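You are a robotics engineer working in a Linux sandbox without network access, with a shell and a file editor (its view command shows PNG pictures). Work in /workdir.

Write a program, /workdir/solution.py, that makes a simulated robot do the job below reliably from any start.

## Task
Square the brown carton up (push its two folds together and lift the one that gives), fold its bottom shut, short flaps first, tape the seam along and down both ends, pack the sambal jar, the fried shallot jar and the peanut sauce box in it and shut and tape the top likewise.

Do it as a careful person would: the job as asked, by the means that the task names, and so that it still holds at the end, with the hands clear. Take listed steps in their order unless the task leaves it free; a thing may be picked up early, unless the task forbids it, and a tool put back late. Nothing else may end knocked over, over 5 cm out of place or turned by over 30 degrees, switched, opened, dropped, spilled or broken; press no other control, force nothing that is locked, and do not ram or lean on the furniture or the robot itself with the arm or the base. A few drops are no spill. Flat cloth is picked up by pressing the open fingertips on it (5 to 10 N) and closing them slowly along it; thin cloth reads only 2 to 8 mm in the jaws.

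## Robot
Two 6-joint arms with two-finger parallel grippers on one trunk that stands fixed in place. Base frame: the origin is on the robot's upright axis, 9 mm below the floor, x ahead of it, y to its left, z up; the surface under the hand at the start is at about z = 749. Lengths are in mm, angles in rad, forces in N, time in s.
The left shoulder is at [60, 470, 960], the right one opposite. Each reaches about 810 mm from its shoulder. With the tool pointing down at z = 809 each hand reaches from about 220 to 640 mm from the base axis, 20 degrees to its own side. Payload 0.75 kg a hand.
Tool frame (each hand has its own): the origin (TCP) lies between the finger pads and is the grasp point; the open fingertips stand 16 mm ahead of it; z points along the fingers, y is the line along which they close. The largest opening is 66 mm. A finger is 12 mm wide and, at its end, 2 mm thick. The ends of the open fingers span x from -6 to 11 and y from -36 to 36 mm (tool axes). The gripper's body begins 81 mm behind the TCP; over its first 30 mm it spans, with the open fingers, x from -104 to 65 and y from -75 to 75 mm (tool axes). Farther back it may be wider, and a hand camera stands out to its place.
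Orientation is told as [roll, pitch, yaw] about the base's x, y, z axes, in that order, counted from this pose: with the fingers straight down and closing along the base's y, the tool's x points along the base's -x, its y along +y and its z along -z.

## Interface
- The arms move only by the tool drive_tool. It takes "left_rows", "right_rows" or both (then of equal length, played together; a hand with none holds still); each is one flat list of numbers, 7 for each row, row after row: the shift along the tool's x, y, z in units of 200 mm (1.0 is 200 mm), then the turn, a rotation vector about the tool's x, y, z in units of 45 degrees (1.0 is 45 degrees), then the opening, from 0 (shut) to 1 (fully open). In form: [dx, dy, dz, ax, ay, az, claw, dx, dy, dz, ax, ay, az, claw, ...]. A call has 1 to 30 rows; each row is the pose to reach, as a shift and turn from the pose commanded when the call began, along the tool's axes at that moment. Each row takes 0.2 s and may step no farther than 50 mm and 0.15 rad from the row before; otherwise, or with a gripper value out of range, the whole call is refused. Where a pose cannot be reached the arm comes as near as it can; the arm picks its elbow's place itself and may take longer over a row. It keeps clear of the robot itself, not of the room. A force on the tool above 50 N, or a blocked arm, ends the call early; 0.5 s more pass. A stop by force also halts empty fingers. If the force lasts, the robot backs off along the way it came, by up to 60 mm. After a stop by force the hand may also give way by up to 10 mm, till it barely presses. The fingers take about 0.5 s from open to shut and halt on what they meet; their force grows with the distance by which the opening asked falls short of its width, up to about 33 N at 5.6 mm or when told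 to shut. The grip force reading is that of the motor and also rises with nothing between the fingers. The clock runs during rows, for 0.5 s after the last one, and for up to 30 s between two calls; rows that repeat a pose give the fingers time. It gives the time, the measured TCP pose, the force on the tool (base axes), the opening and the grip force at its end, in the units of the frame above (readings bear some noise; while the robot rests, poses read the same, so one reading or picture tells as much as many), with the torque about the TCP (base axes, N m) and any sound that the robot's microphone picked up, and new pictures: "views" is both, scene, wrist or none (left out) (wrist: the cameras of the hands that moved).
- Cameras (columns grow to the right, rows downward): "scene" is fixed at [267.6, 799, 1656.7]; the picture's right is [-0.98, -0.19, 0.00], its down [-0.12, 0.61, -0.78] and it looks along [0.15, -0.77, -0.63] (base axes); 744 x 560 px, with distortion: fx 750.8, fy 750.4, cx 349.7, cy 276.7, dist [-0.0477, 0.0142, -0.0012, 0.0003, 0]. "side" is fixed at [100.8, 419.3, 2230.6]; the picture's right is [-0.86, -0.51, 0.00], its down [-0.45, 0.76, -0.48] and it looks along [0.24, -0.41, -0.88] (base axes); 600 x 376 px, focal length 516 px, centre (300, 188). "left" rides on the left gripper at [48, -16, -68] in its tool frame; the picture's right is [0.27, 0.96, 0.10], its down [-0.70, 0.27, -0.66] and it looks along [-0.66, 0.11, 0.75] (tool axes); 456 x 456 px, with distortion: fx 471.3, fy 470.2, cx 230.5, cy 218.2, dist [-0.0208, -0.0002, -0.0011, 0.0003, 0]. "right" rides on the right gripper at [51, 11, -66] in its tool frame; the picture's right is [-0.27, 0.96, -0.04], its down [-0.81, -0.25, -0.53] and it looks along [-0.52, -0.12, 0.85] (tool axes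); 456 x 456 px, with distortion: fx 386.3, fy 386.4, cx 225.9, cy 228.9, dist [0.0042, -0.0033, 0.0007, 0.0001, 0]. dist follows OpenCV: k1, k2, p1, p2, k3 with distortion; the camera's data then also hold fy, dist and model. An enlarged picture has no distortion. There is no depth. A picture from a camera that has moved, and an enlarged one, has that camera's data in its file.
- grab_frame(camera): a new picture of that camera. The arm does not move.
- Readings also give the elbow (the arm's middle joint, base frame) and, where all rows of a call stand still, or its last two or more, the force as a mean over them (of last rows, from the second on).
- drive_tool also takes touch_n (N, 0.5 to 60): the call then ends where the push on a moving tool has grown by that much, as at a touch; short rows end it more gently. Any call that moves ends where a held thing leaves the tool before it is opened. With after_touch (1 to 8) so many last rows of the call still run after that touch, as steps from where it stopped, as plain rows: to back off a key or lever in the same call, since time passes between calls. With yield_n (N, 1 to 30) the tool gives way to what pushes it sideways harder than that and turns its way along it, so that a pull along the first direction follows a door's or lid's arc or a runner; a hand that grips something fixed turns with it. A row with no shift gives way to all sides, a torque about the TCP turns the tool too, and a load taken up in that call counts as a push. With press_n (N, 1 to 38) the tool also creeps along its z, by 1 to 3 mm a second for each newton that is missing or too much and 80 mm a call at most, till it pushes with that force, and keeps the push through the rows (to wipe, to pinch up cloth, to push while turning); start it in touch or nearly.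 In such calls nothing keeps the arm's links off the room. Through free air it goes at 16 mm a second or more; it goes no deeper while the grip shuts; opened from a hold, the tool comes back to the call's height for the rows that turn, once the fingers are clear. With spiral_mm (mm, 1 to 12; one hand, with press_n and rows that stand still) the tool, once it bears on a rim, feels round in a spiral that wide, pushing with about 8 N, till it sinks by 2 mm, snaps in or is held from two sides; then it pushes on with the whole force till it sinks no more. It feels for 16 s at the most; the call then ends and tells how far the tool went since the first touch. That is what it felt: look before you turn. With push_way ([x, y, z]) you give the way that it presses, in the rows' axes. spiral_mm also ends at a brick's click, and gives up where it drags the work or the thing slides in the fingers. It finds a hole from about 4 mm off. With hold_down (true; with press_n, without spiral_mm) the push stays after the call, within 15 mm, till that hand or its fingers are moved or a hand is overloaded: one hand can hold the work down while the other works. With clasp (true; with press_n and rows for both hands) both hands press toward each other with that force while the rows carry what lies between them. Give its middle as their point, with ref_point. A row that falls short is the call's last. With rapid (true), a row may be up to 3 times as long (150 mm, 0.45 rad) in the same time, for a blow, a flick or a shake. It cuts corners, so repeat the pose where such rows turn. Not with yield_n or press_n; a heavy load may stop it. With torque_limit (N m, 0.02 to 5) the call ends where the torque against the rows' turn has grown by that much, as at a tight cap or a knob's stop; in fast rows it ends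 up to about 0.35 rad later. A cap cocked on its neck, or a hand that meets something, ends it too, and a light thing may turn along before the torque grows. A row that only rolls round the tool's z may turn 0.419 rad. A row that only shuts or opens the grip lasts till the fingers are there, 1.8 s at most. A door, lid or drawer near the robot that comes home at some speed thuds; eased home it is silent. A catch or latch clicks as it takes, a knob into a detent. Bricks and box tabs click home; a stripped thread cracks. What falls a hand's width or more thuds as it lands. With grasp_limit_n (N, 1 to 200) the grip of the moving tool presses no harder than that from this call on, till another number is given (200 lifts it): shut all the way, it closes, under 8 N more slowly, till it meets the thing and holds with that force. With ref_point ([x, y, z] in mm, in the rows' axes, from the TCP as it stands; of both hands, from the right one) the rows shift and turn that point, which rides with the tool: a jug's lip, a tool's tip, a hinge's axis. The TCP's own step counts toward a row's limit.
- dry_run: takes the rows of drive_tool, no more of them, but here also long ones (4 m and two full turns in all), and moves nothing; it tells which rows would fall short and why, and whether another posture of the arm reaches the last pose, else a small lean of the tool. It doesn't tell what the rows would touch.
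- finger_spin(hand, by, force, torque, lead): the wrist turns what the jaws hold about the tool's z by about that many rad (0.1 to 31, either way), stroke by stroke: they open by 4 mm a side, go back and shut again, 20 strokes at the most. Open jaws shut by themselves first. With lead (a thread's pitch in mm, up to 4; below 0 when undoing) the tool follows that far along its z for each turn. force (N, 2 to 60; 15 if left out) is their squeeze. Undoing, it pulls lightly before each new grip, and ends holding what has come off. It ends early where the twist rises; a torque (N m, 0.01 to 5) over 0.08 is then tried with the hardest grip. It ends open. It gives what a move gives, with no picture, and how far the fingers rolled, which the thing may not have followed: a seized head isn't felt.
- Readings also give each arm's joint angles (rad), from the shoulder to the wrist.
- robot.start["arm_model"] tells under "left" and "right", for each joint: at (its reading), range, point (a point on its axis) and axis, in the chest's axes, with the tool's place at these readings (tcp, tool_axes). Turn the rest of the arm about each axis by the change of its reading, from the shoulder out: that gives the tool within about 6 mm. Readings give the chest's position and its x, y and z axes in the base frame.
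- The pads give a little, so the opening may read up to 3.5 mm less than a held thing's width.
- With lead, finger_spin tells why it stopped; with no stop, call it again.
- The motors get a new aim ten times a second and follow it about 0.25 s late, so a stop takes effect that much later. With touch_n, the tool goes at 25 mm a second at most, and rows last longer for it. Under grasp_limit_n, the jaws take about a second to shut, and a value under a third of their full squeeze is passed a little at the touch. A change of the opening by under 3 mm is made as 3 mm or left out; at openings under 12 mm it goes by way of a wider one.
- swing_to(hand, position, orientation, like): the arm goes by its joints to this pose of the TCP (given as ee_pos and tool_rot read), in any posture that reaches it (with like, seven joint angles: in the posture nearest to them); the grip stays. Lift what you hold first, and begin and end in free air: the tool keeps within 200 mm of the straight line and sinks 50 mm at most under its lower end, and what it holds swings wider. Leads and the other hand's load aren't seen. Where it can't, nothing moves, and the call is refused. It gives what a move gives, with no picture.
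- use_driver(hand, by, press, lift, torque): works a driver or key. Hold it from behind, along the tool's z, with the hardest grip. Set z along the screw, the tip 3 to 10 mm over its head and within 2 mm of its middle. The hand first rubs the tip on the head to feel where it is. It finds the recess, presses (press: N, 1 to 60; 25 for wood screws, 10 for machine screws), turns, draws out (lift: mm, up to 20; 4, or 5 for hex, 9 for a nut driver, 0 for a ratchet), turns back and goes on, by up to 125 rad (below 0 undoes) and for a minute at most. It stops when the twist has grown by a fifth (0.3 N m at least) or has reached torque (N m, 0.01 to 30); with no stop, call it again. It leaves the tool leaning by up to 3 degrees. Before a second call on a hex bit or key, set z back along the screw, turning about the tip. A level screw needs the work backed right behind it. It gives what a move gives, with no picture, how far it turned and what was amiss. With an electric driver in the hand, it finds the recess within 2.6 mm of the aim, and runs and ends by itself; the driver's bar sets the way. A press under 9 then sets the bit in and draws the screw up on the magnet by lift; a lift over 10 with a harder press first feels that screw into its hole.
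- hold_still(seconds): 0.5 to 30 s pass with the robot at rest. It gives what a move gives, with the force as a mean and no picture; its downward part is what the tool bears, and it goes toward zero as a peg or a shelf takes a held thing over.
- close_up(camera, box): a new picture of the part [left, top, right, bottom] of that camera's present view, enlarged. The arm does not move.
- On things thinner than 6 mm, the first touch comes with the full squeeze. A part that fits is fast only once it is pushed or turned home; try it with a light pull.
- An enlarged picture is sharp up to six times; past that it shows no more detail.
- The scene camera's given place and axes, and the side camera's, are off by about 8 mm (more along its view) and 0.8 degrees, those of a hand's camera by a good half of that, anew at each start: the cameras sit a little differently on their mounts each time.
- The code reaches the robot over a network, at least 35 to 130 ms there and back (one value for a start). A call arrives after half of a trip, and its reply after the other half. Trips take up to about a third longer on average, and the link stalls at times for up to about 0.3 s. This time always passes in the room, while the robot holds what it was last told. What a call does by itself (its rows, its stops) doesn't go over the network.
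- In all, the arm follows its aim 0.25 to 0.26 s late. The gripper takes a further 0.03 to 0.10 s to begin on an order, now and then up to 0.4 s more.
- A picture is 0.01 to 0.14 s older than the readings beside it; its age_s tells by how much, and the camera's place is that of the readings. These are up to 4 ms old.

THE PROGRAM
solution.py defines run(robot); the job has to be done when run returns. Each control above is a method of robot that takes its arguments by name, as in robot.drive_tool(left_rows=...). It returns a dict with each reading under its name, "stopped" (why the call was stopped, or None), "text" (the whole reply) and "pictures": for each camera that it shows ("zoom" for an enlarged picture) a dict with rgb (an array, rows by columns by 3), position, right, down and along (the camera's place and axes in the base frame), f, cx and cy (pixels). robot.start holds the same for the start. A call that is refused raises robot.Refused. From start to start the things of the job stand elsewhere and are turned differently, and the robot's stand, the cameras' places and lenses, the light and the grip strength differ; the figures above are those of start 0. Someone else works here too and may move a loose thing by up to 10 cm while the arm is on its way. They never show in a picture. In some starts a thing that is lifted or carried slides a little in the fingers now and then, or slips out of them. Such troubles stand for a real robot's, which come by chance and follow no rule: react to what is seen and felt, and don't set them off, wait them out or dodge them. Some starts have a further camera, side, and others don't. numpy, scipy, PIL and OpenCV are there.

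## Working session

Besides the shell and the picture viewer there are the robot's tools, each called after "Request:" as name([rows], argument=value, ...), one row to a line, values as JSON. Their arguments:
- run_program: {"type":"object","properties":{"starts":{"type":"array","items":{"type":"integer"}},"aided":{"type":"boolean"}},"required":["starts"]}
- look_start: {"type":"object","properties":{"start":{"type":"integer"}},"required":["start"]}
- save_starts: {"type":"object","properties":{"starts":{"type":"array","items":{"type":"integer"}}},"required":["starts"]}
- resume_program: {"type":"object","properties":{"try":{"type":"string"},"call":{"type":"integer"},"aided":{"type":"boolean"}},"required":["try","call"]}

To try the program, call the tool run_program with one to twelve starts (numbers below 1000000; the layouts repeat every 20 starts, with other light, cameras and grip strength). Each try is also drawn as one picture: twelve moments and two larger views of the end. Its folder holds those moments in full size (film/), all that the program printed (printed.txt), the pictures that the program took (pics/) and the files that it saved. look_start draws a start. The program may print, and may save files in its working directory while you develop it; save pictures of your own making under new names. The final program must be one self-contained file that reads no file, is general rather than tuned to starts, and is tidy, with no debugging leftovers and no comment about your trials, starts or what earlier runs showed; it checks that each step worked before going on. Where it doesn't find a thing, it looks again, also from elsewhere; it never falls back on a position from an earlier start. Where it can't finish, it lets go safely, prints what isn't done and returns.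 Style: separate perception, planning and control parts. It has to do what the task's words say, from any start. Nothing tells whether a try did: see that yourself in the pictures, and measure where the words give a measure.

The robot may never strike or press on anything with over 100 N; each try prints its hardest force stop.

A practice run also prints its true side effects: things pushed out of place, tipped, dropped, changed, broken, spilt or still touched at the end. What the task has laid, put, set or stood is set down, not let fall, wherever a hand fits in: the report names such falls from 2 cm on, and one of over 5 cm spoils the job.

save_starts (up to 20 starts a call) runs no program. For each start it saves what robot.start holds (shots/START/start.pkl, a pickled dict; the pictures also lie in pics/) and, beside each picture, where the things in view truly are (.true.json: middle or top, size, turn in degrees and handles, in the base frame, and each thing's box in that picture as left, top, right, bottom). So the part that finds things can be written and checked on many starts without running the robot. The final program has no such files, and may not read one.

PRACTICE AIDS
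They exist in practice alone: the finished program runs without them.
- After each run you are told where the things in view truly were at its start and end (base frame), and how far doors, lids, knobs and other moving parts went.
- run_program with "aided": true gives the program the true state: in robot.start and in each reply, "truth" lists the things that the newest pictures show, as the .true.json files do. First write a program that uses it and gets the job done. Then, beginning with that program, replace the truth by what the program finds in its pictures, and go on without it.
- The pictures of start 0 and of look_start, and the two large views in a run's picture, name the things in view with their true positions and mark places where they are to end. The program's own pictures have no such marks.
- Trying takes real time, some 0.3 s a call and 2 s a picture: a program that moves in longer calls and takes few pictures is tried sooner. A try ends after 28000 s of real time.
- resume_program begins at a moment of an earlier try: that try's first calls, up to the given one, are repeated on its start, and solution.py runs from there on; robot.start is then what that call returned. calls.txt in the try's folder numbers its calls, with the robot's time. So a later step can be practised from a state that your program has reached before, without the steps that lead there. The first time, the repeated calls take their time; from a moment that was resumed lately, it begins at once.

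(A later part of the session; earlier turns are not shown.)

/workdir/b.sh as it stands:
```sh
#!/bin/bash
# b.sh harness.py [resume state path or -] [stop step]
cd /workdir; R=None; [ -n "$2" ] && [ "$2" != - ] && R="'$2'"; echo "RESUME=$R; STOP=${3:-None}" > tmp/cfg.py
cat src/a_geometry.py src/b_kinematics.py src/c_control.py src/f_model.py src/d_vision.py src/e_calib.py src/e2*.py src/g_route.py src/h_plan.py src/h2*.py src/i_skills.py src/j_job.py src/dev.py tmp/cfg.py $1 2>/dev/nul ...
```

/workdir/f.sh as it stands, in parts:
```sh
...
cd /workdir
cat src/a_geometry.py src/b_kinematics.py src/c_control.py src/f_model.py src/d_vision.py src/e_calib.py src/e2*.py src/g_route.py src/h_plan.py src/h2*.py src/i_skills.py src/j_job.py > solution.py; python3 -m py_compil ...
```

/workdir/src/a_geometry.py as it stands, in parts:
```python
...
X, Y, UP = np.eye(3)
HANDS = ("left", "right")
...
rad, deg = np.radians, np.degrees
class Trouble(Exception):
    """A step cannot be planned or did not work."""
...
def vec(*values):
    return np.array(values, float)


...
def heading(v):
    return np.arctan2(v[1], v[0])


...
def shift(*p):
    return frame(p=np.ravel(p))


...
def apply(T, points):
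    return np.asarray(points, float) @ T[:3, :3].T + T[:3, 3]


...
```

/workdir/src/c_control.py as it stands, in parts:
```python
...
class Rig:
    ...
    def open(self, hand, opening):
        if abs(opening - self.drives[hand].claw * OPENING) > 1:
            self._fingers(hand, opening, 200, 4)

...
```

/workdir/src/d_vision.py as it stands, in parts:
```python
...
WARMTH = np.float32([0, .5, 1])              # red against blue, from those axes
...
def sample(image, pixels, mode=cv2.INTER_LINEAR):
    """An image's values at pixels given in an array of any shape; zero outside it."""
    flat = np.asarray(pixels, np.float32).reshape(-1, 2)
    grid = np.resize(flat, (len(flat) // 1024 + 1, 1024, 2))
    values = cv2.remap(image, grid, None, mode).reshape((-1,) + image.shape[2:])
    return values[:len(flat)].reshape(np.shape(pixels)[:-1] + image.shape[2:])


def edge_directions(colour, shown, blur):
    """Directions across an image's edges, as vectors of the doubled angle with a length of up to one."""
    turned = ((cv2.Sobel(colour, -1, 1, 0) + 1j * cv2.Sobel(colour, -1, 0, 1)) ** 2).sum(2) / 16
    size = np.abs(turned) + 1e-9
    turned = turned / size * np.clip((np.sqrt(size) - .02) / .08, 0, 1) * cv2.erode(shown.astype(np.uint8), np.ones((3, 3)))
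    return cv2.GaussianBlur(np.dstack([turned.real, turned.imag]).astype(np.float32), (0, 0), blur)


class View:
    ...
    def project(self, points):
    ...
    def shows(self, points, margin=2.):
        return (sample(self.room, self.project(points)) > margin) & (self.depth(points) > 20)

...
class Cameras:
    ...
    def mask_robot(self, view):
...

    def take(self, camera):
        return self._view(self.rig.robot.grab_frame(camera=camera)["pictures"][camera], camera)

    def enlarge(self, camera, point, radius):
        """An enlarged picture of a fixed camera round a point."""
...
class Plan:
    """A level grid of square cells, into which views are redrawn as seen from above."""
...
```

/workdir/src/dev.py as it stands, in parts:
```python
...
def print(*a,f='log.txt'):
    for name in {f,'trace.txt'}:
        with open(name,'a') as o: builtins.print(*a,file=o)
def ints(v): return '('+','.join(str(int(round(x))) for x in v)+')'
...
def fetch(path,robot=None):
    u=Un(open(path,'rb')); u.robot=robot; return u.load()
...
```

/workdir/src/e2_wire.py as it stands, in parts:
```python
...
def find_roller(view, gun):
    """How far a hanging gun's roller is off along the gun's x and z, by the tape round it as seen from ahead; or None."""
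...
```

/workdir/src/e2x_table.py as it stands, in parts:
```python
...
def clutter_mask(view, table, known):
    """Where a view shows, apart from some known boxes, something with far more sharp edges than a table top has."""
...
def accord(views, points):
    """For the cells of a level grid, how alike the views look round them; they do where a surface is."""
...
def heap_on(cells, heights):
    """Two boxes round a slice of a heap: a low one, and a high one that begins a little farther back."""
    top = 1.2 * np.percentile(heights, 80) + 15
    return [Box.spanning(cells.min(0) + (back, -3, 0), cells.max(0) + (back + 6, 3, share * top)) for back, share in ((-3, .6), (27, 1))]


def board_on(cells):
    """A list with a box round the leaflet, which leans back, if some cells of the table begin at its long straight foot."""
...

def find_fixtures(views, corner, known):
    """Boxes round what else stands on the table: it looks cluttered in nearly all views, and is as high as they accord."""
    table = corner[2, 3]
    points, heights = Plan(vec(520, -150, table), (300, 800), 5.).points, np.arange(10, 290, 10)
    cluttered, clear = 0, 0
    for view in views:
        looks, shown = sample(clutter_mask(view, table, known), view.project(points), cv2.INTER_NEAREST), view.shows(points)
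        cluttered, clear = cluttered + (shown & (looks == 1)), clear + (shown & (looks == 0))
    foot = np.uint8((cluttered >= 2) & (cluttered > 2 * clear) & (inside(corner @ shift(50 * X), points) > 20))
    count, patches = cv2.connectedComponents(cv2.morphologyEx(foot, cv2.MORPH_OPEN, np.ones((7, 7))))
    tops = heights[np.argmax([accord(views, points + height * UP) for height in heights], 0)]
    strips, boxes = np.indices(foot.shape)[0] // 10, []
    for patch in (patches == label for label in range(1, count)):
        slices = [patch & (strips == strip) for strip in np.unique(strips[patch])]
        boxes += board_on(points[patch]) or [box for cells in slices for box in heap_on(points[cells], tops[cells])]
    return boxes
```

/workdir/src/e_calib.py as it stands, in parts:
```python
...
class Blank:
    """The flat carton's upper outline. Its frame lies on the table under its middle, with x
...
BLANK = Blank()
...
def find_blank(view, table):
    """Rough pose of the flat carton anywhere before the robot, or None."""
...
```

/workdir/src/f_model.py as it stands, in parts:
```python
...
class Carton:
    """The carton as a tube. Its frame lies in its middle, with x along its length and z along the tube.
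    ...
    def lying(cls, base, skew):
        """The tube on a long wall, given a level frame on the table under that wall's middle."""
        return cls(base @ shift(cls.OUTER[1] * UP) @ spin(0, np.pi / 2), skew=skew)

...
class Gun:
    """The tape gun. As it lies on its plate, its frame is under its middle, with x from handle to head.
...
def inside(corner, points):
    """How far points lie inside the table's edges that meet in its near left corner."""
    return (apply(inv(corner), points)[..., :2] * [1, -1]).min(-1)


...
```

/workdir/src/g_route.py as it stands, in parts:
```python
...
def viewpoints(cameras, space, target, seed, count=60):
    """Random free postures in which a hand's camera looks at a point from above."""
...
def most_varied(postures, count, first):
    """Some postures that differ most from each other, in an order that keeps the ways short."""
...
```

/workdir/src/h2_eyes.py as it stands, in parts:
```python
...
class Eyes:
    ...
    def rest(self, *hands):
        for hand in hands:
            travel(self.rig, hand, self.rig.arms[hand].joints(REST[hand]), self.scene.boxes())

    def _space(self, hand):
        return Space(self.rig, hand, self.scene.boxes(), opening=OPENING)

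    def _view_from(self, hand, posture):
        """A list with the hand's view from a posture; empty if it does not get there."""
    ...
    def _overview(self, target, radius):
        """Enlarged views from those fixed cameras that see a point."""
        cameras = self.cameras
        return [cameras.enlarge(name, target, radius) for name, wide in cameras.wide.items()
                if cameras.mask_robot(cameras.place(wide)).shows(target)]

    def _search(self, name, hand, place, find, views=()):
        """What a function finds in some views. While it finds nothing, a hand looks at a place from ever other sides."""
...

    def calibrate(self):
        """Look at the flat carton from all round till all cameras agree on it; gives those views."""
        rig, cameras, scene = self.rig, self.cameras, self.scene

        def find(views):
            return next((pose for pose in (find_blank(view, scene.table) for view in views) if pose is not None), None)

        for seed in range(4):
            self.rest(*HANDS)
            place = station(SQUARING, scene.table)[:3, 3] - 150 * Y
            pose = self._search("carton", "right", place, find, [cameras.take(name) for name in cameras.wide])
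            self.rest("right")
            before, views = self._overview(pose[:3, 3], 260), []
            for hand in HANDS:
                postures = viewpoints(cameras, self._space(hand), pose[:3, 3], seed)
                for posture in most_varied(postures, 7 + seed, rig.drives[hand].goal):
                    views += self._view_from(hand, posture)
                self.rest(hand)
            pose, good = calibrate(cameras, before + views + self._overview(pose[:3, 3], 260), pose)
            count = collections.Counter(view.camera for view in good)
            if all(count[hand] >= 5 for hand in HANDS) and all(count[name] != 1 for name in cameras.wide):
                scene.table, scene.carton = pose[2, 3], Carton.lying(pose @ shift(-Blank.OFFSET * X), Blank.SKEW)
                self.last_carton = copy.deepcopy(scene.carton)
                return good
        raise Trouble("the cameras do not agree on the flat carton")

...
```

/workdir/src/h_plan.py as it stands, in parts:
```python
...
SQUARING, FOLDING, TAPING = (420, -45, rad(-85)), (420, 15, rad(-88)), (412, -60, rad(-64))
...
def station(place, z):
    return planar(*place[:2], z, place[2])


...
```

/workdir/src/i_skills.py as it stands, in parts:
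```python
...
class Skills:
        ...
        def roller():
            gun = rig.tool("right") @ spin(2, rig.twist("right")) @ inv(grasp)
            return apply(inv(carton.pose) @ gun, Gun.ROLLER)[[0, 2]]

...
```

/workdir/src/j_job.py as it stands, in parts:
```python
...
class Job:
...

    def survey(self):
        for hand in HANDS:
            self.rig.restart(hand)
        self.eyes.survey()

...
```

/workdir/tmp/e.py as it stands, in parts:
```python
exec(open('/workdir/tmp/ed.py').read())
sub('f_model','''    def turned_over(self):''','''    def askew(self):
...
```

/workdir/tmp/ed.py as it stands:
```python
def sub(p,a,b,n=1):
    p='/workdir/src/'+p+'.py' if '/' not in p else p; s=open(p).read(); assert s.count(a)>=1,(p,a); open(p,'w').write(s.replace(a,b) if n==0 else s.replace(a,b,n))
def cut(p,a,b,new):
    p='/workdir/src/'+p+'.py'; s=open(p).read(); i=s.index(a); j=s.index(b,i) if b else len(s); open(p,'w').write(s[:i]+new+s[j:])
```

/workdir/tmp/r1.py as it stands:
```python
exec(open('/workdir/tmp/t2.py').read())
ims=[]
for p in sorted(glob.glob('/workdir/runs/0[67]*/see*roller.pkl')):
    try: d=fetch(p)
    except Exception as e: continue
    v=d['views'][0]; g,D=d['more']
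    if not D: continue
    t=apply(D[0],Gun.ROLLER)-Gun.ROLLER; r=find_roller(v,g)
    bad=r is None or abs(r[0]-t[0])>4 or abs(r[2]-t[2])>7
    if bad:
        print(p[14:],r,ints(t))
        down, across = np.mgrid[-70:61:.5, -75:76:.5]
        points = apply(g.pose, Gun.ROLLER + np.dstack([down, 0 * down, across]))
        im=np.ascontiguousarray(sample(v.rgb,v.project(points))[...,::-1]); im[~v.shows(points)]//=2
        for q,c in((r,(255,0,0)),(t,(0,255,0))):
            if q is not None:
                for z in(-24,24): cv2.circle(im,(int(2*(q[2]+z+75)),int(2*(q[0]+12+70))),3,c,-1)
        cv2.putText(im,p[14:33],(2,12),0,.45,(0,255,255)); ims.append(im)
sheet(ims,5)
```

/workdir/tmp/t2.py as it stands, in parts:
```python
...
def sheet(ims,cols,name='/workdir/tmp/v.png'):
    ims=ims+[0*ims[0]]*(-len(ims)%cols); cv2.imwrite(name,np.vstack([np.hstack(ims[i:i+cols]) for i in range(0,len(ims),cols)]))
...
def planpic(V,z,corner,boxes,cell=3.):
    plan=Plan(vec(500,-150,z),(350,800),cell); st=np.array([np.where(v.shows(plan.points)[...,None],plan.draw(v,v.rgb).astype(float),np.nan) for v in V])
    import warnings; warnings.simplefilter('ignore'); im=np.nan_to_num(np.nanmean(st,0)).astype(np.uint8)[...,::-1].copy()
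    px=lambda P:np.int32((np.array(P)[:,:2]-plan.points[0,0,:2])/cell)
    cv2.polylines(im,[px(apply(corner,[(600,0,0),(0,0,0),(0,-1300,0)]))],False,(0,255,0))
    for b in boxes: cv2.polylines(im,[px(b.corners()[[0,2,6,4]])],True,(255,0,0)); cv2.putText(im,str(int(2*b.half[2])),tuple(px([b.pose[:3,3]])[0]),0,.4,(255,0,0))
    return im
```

```bash
cd /workdir; ls runs | tail -40; nproc; df -h . | tail -1
```

```text
071_start21
071_start22
071_start30
071_start31
071_start35
071_start4
071_start45
071_start48
071_start49
071_start54
071_start63
071_start76
072_start44
072_start49
072_start6
073_start49
074_start100
074_start101
074_start102
074_start103
074_start104
074_start105
074_start106
074_start107
074_start108
074_start109
074_start110
074_start111
075_start100
075_start101
075_start102
075_start103
075_start105
075_start106
075_start108
075_start110
075_start112
075_start113
075_start114
075_start117
2
/dev/vda        252G   16G   66G  20% /
```

```bash
cd /workdir && cp -r src old/src_ctx14a && cat > tmp/e1.py <<'EOF'
exec(open('/workdir/tmp/ed.py').read())
cut('h2_eyes','    def calibrate(self):','    def survey(self):','''    def _views_round(self, pose, seed):
        """Views of the flat carton by both hands from all round, and by the fixed cameras whenever the arms hide less of it."""
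        rig, cameras, middle = self.rig, self.cameras, pose[:3, 3]
        views, most = [], dict.fromkeys(cameras.wide, .4)
        for hand in HANDS:
            for posture in most_varied(viewpoints(cameras, self._space(hand), middle, seed), 7 + seed, rig.drives[hand].goal):
                views += self._view_from(hand, posture)
                for name in most:
                    share = cameras.would_show(name, apply(pose, BLANK.points), 12).mean()
                    if share > most[name] + .2:
                        views, most[name] = views + [cameras.enlarge(name, middle, 260)], share
            self.rest(hand)
        return views

    def calibrate(self):
        """Look at the flat carton till the cameras agree on it, and give those views. A fixed camera that does not is left unused."""
        cameras, scene = self.cameras, self.scene

        def find(views):
            return next((pose for pose in (find_blank(view, scene.table) for view in views) if pose is not None), None)

        for seed in range(4):
            self.rest(*HANDS)
            place = station(SQUARING, scene.table)[:3, 3] - 150 * Y
            pose = self._search("carton", "right", place, find, [cameras.take(name) for name in cameras.wide])
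            self.rest("right")
            before, views, after = self._overview(pose[:3, 3], 260), self._views_round(pose, seed), self._overview(pose[:3, 3], 260)
            pose, good = calibrate(cameras, before + views + after, pose)
            count = collections.Counter(view.camera for view in good)
            unmoved = all((first in good) == (last in good) for first, last in zip(before, after))
            if unmoved and all(count[hand] >= 5 for hand in HANDS):
                cameras.keep(count)
                scene.table, scene.carton = pose[2, 3], Carton.lying(pose @ shift(-Blank.OFFSET * X), Blank.SKEW)
                self.last_carton = copy.deepcopy(scene.carton)
                return good
        raise Trouble("the cameras do not agree on the flat carton")

''')
sub('h2_eyes','''        cameras = self.cameras
        return [cameras.enlarge(name, target, radius) for name, wide in cameras.wide.items()
                if cameras.mask_robot(cameras.place(wide)).shows(target)]
''','''        return [self.cameras.enlarge(name, target, radius) for name in self.cameras.wide if self.cameras.would_show(name, target)]
''')
sub('d_vision','''    def take(self, camera):''','''    def would_show(self, camera, points, margin=2.):
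        """Which points a fixed camera has in view past the arms as they stand."""
        return self.mask_robot(self.place(self.wide[camera])).shows(points, margin)

    def keep(self, names):
        self.wide, self.fix = ({name: value for name, value in each.items() if name in names} for each in (self.wide, self.fix))

    def take(self, camera):''')
EOF
python3 tmp/e1.py; cat tmp/off.py; ls runs/075_start103; cat runs/075_start103/log.txt
```

```text
import pickle,os,numpy as np
os.makedirs('/tmp/mock',exist_ok=True); _p=print
exec(compile(open('/workdir/solution.py').read(),'/workdir/solution.py','exec')); print=lambda *a,f=0,**k:_p(*a,**k)
def load(path): return fetch('/workdir/runs/'+path)[0]
calls.txt
fail.pkl
film
film.png
log.txt
pics
printed.txt
see.txt
see041_rate.pkl
see060_fixtures.pkl
see064_near.pkl
see084_carton.pkl
see088_box.pkl
see092_jars.pkl
see096_gun.pkl
see106_carton.pkl
see110_box.pkl
see114_jars.pkl
see118_gun.pkl
see128_carton.pkl
see132_box.pkl
see136_jars.pkl
see140_gun.pkl
see150_carton.pkl
see154_box.pkl
see158_jars.pkl
see162_gun.pkl
solution.py
state0.pkl
state118.pkl
state140.pkl
state60.pkl
state96.pkl
trace.txt
calibrated 18 18 (0,5,1)
0-60 survey 179s   
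  @74 [('bring_nearer', 2811), ('pull_box', 2355), ('begin', 2324)] C(388,18,820) y-61 t90 s88 f(0,0,0,0)
Trying to set the goods aside: the left hand cannot reach its work
  @97 [('bring_nearer', 2811), ('pull_box', 2355), ('begin', 2324)] C(388,18,820) y-61 t90 s88 f(0,0,0,0)
Trying to set the goods aside: the left hand cannot reach its work
  @119 [('bring_nearer', 2811), ('pull_box', 2355), ('begin', 2324)] C(388,18,820) y-61 t90 s88 f(0,0,0,0)
Trying to set the goods aside: the left hand cannot reach its work
  @141 [('bring_nearer', 2811), ('pull_box', 2355), ('begin', 2324)] C(388,18,820) y-61 t90 s88 f(0,0,0,0)
Trying to set the goods aside: the left hand cannot reach its work
60-162 set the goods aside FAILED Trouble('4 tries to set the goods aside failed') [('require', 38)] C(388,18,820) y-61 t90 s88 f(0,0,0,0)
```

```bash
cd /workdir && ./b.sh exp/real.py && cat > tmp/x1.py <<'EOF'
exec(open('/workdir/tmp/t2.py').read())
d=fetch(glob.glob('/workdir/runs/075_start103/see*fixtures.pkl')[-1]); V=d['views']; corner,known=d['more']
B=find_fixtures(V,corner,known)
for b in B: print(ints(b.pose[:3,3]),ints(b.half))
print(corner[:3,3],deg(heading(corner[:,0])), [v.camera for v in V])
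im=planpic(V,corner[2,3],corner,B)
ims=[]
for v in V[:9]:
    m=clutter_mask(v,corner[2,3],known); i=v.rgb[...,::-1].copy(); i[m==1]=i[m==1]*.6+[0,0,100]; i[m==2]//=2
    p=v.project(vec(265,322,corner[2,3])); cv2.circle(i,tuple(np.clip(p,-999,999).astype(int)),6,(0,255,0),2)
    ims.append(cv2.resize(i,(330,300)))
sheet(ims,3); s=cv2.imread('/workdir/tmp/v.png'); im=cv2.resize(im,None,fx=900/im.shape[0],fy=900/im.shape[0]); cv2.imwrite('/workdir/tmp/v.png',np.hstack([s,im]))
P=vec(265,322,corner[2,3])
print([(v.camera,int(sample(clutter_mask(v,corner[2,3],known),v.project(P),cv2.INTER_NEAREST))) for v in V if v.shows(P)])
EOF
python3 tmp/x1.py
```

```text
(790,3,880) (100,227,165)
(250,322,852) (33,26,105)
(280,322,922) (33,26,176)
(245,360,755) (28,13,8)
(275,360,760) (28,13,14)
(520,438,761) (58,10,14)
(550,438,770) (58,10,23)
(538,472,762) (120,26,15)
(568,472,772) (120,26,26)
(538,522,766) (120,26,19)
(568,522,778) (120,26,32)
(525,572,762) (88,26,15)
(555,572,772) (88,26,26)
(522,610,758) (60,13,12)
(552,610,766) (60,13,20)
[104.4 566.3 746.7] 9.5 ['scene', 'side', 'left', 'left', 'left', 'left', 'right', 'right', 'right', 'scene', 'side', 'left', 'left', 'left', 'left', 'left', 'left', 'left', 'right', 'right', 'right', 'right', 'right', 'right', 'right', 'scene', 'side']
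[('scene', 1), ('side', 1), ('left', 1), ('side', 1), ('right', 2), ('right', 2), ('right', 2), ('right', 2), ('side', 1)]
```

View /workdir/tmp/v.png

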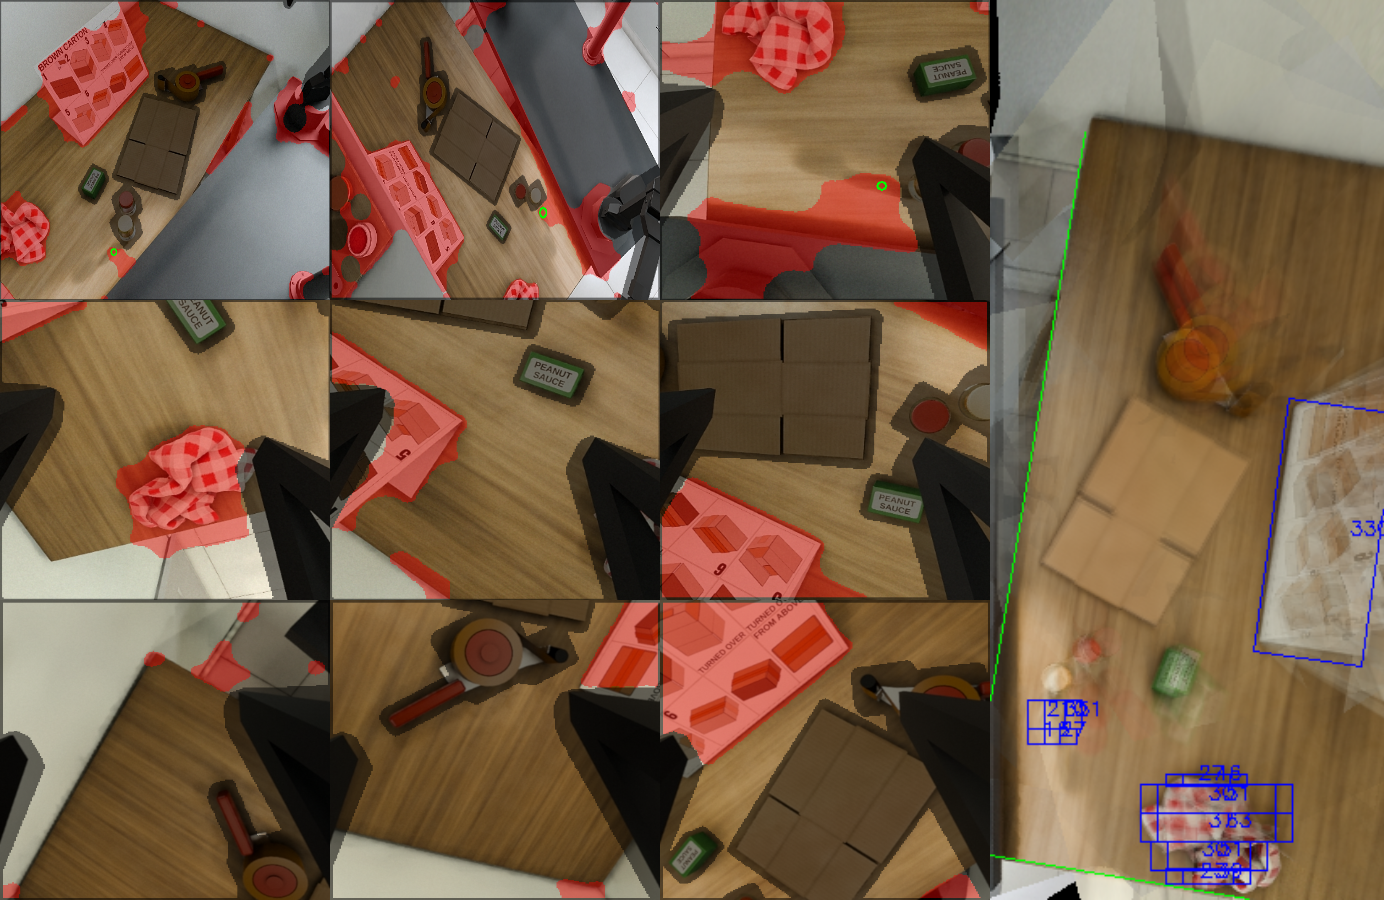

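```bash
cd /workdir && cat > tmp/x2.py <<'EOF'
exec(open('/workdir/tmp/t2.py').read())
def patches(views,corner,known):
    table = corner[2, 3]
    points, heights = Plan(vec(520, -150, table), (300, 800), 5.).points, np.arange(0, 290, 10)
    cluttered, clear = 0, 0
    for view in views:
        looks, shown = sample(clutter_mask(view, table, known), view.project(points), cv2.INTER_NEAREST), view.shows(points)
        cluttered, clear = cluttered + (shown & (looks == 1)), clear + (shown & (looks == 0))
    foot = np.uint8((cluttered >= 2) & (cluttered > 2 * clear) & (inside(corner @ shift(50 * X), points) > 20))
    count, P = cv2.connectedComponents(cv2.morphologyEx(foot, cv2.MORPH_OPEN, np.ones((7, 7))))
    out=[]
    for patch in (P == label for label in range(1, count)):
        if board_on(points[patch]): out.append('B'); continue
        r,c=np.nonzero(patch); sl=np.s_[max(r.min()-15,0):r.max()+15,max(c.min()-15,0):c.max()+15]
        A=np.array([accord(views, points[sl] + height * UP)[patch[sl]] for height in heights])
        out.append(f'{ints(points[patch].mean(0)[:2])} n{patch.sum()} a0={A[0].mean():.1f} amax={A.max(0).mean():.1f} h{np.percentile(heights[A.argmax(0)],50):.0f}/{np.percentile(heights[A.argmax(0)],80):.0f}')
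    return out
for p in sorted(glob.glob('/workdir/runs/07*/see*fixtures.pkl'))[int(sys.argv[1])::2]:
    d=fetch(p); V=d['views']; corner,known=d['more']
    print(p[14:26],patches(V,corner,known),flush=True)
EOF
python3 tmp/x2.py 0 > tmp/o0.txt & python3 tmp/x2.py 1 > tmp/o1.txt; wait; sort tmp/o0.txt tmp/o1.txt
```

```text
070_start13/ ['B', '(735,368) n1203 a0=1.4 amax=1.7 h10/30']
070_start17/ ['B', '(640,272) n1500 a0=0.8 amax=2.0 h40/50']
070_start18/ ['(801,-915) n75 a0=0.8 amax=1.0 h10/10', 'B', '(729,297) n1264 a0=1.2 amax=1.8 h20/50']
070_start19/ ['B', '(734,292) n1159 a0=0.4 amax=0.8 h30/50']
070_start20/ ['B', '(748,243) n993 a0=0.9 amax=1.9 h40/50']
070_start27/ ['B', '(741,269) n1102 a0=0.4 amax=1.3 h40/50']
070_start31/ ['B', '(695,416) n1574 a0=0.7 amax=1.4 h40/40']
070_start32/ ['B', '(639,177) n1564 a0=0.7 amax=1.8 h40/50']
070_start4/s ['B', '(735,281) n1129 a0=0.9 amax=1.8 h40/50']
070_start6/s ['(758,-904) n267 a0=1.1 amax=1.4 h10/20', 'B', '(717,186) n1334 a0=0.5 amax=1.8 h40/50']
071_start21/ ['B', '(678,419) n1522 a0=0.6 amax=1.7 h40/60']
071_start22/ ['(301,-865) n448 a0=2.0 amax=2.0 h0/0', 'B', '(671,295) n1550 a0=0.7 amax=1.6 h40/50']
071_start30/ ['B', '(715,306) n1430 a0=0.5 amax=1.2 h40/50', '(475,265) n105 a0=3.5 amax=3.5 h0/0']
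071_start31/ ['B', '(694,417) n1542 a0=0.7 amax=1.4 h40/50']
071_start35/ ['(418,-895) n56 a0=1.5 amax=1.5 h0/0', 'B', '(678,327) n1657 a0=0.9 amax=1.3 h30/40']
071_start4/s ['B', '(735,279) n1149 a0=1.0 amax=1.8 h40/50']
071_start45/ ['(776,-922) n214 a0=0.5 amax=0.6 h0/10', 'B', '(671,290) n1529 a0=0.7 amax=1.6 h30/60']
071_start48/ ['(798,-721) n105 a0=0.0 amax=0.2 h20/110', 'B', '(747,139) n1037 a0=0.6 amax=1.1 h20/40']
071_start49/ ['B', '(757,144) n879 a0=0.3 amax=1.5 h30/50']
071_start54/ ['B', '(633,371) n1539 a0=1.2 amax=2.0 h30/40']
071_start63/ ['B', '(554,537) n1540 a0=0.7 amax=1.5 h30/50']
071_start76/ ['(808,-348) n32 a0=0.2 amax=0.5 h60/60', 'B', '(617,399) n1560 a0=0.8 amax=1.7 h30/40']
075_start100 ['B', '(750,242) n965 a0=0.7 amax=1.3 h20/40']
075_start101 ['B', '(681,420) n1561 a0=0.7 amax=1.5 h40/50']
075_start102 ['B', '(671,295) n1483 a0=0.8 amax=1.4 h30/50']
075_start103 ['B', '(246,332) n162 a0=1.7 amax=2.0 h140/270', '(533,519) n1262 a0=0.5 amax=0.9 h20/40']
075_start105 ['B', '(686,288) n1541 a0=0.5 amax=1.3 h40/60']
075_start106 ['B', '(717,179) n1391 a0=0.7 amax=1.6 h40/50']
075_start108 ['B', '(746,137) n1010 a0=0.9 amax=1.7 h30/50']
075_start110 ['B', '(712,310) n1492 a0=0.9 amax=2.2 h40/50']
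075_start112 ['B', '(640,179) n1524 a0=0.8 amax=1.8 h30/50']
075_start113 ['B', '(745,382) n1034 a0=1.0 amax=1.4 h20/30']
075_start114 ['B', '(641,375) n1673 a0=0.8 amax=1.7 h30/50']
075_start117 ['B', '(637,271) n1538 a0=1.1 amax=1.8 h40/50']
```

```bash
cd /workdir && cat > tmp/e2.py <<'EOF'
exec(open('/workdir/tmp/ed.py').read())
cut('e2x_table','def find_fixtures(',None,'''def find_fixtures(views, corner, known):
    """Boxes round what else stands on the table: it looks cluttered in nearly all views, and is as high as they accord.

    A small patch in which they accord on the table's top is just grain and shadows.
    """
    table = corner[2, 3]
    points, heights = Plan(vec(520, -150, table), (300, 800), 5.).points, np.arange(0, 290, 10)
    cluttered, clear = 0, 0
    for view in views:
        looks, shown = sample(clutter_mask(view, table, known), view.project(points), cv2.INTER_NEAREST), view.shows(points)
        cluttered, clear = cluttered + (shown & (looks == 1)), clear + (shown & (looks == 0))
    foot = np.uint8((cluttered >= 2) & (cluttered > 2 * clear) & (inside(corner @ shift(50 * X), points) > 20))
    count, patches = cv2.connectedComponents(cv2.morphologyEx(foot, cv2.MORPH_OPEN, np.ones((7, 7))))
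    accords = np.array([accord(views, points + height * UP) for height in heights])
    strips, boxes = np.indices(foot.shape)[0] // 10, []
    for patch in (patches == label for label in range(1, count)):
        width = 5 * np.sqrt(patch.sum())
        if width > 110 or accords[0, patch].mean() < .7 * accords[:, patch].max(0).mean():
            tops = np.minimum(heights[1 + accords[1:].argmax(0)], .6 * width)
            slices = [patch & (strips == strip) for strip in np.unique(strips[patch])]
            boxes += board_on(points[patch]) or [box for cells in slices for box in heap_on(points[cells], tops[cells])]
    return boxes
''')
EOF
python3 tmp/e2.py; ./b.sh exp/real.py; python3 tmp/why.py 3 075_start103/state60.pkl; python3 tmp/r1.py
```

```text
075_start103/state60.pkl ok [('pean', '(408,15)', -178), ('samb', '(404,-53)', -88), ('frie', '(400,81)', 92)]
062_start29/see344_roller.pkl [2. 0. 1.] (1,-4,8)
067_start6/see373_roller.pkl [ -4.   0. -17.] (-4,-1,-6)
071_start30/see618_roller.pkl [-6.  0.  1.] (-1,-4,-1)
075_start106/see296_roller.pkl None (-20,4,-84)
075_start108/see692_roller.pkl [-19.   0.   0.] (0,-6,0)
075_start108/see756_roller.pkl [-13.   0.   4.] (5,-6,2)
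075_start108/see820_roller.pkl [-12.   0.  -5.] (6,-7,-8)
075_start108/see887_roller.pkl [-19.   0.   2.] (0,-4,0)
075_start112/see646_roller.pkl [ -5.   0. -21.] (-5,1,-12)
075_start113/see640_roller.pkl [3. 0. 1.] (-1,-4,-4)
075_start117/see353_roller.pkl [5. 0. 1.] (5,-4,-9)
075_start117/see698_roller.pkl [ 1.  0. -1.] (1,-3,-10)
```

View /workdir/tmp/v.png

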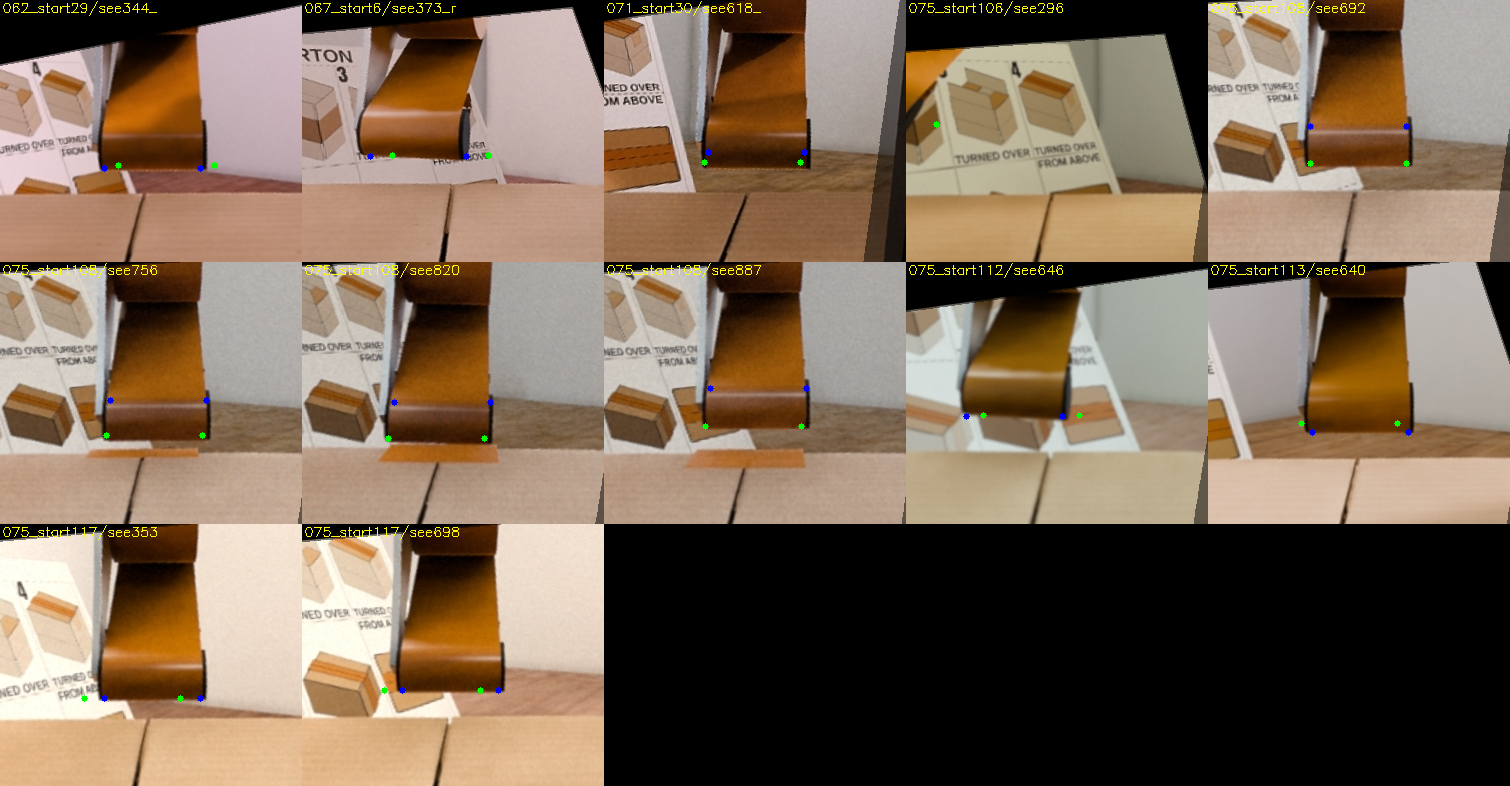

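```bash
cd /workdir && cat > tmp/r2.py <<'EOF'
exec(open('/workdir/tmp/t2.py').read())
def fr(view, gun, w=1., neg=1., dbg=False):
    down, across = np.mgrid[-50:51, -75:76]
    points = apply(gun.pose, Gun.ROLLER + np.dstack([down, 0 * down, across]))
    tones, shown = sample(view.tones(.7), view.project(points)), view.shows(points)
    warmth = tones @ WARMTH
    tape = np.sign(warmth - np.percentile(warmth[shown], [40, 95]).mean()) * shown
    upright = edge_directions(tones * .35, shown, 1)[..., 0]
    below, beside = down - Gun.ROLLER_RADIUS, np.abs(across) - Gun.TAPE / 2
    band = np.where((beside <= 0) & (below <= 0), 1, -1)
    outline = (beside == 2) * np.where(below<0,1,-neg) * (np.abs(below) < 14) - (below == 0) * (beside < 0)
    a, b = (cv2.matchTemplate(np.float32(image), np.float32(p / np.abs(p).sum()), cv2.TM_CCORR) for image, p in ((tape, band[25:-25, 40:-40]), (upright, outline[25:-25, 40:-40])))
    row, column = np.unravel_index((a + w * b).argmax(), a.shape)
    s=a+w*b; o=s.copy(); o[max(row-5,0):row+6]=-9
    return vec(row - 25, 0, column - 40), a[row,column], b[row,column], s.max()-o.max()
S=[]
for p in sorted(glob.glob('/workdir/runs/0[67]*/see*roller.pkl')):
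    try: d=fetch(p)
    except Exception as e: continue
    v=d['views'][0]; g,D=d['more']
    if D: S.append((p[14:33],v,g,apply(D[0],Gun.ROLLER)-Gun.ROLLER))
print(len(S))
for w,neg in((.5,1),(1,1),(2,1),(1,2)):
    R=[(n,*fr(v,g,w,neg),t,find_roller(v,g)) for n,v,g,t in S]
    print(w,neg,'err',np.percentile([r[1][0]-r[5][0] for r in R],[2,10,50,90,98]),'a',np.sort([r[2] for r in R])[:5]*10,'b',np.sort([r[3] for r in R])[:5]*10,'margin',np.sort([r[4] for r in R])[:8]*10/(1+w))
    for n,r,a,b,m,t,o in R:
        if abs(r[0]-t[0])>4.5 or o is None or abs(r[2]-o[2])>3: print('   ',n,r,ints(t),o,f'{a:.2f} {b:.2f} {m:.2f}')
EOF
python3 tmp/r2.py
```

```text
80
0.5 1 err [-0.6 -0.1  1.2  2.8  4. ] a [1.1 6.2 6.6 6.6 6.9] b [2.  5.  5.8 5.8 6.1] margin [0.1 0.1 0.3 0.6 0.7 1.  1.  1.1]
    067_start6/see373_r [ -4.   0. -21.] (-4,-1,-6) [ -4.   0. -17.] 0.62 0.65 0.31
    075_start106/see296 [-10.   0.  -8.] (-20,4,-84) None 0.11 0.20 0.01
    075_start108/see820 [-11.   0.  -3.] (6,-7,-8) [-12.   0.  -5.] 0.72 0.50 0.02
1 1 err [-0.6 -0.1  1.3  2.9  4.2] a [1.1 6.2 6.4 6.6 6.9] b [2.  5.  5.8 6.1 6.2] margin [0.1 0.1 0.7 0.9 1.  1.3 1.4 1.7]
    067_start6/see373_r [ -4.   0. -21.] (-4,-1,-6) [ -4.   0. -17.] 0.62 0.65 0.42
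    075_start106/see296 [-10.   0.  -8.] (-20,4,-84) None 0.11 0.20 0.02
    075_start108/see820 [-11.   0.  -3.] (6,-7,-8) [-12.   0.  -5.] 0.72 0.50 0.02
2 1 err [-0.4 -0.   1.5  2.9  4.2] a [-1.8  4.6  6.2  6.4  6.6] b [4.3 5.8 6.1 6.2 6.3] margin [0.4 0.6 1.1 1.2 1.3 1.5 1.5 1.7]
    067_start6/see373_r [ -4.   0. -21.] (-4,-1,-6) [ -4.   0. -17.] 0.62 0.65 0.63
    075_start106/see296 [15.  0.  3.] (-20,4,-84) None -0.18 0.43 0.17
1 2 err [-0.6 -0.1  1.4  2.9  4.2] a [1.1 6.1 6.6 6.6 6.9] b [2.2 4.4 4.5 4.8 4.9] margin [0.1 0.1 0.6 0.7 0.8 1.1 1.3 1.5]
    067_start6/see373_r [ -3.   0. -21.] (-4,-1,-6) [ -4.   0. -17.] 0.61 0.56 0.33
    075_start106/see296 [-10.   0. -14.] (-20,4,-84) None 0.11 0.22 0.02
    075_start108/see820 [-11.   0.  -3.] (6,-7,-8) [-12.   0.  -5.] 0.72 0.45 0.03
```

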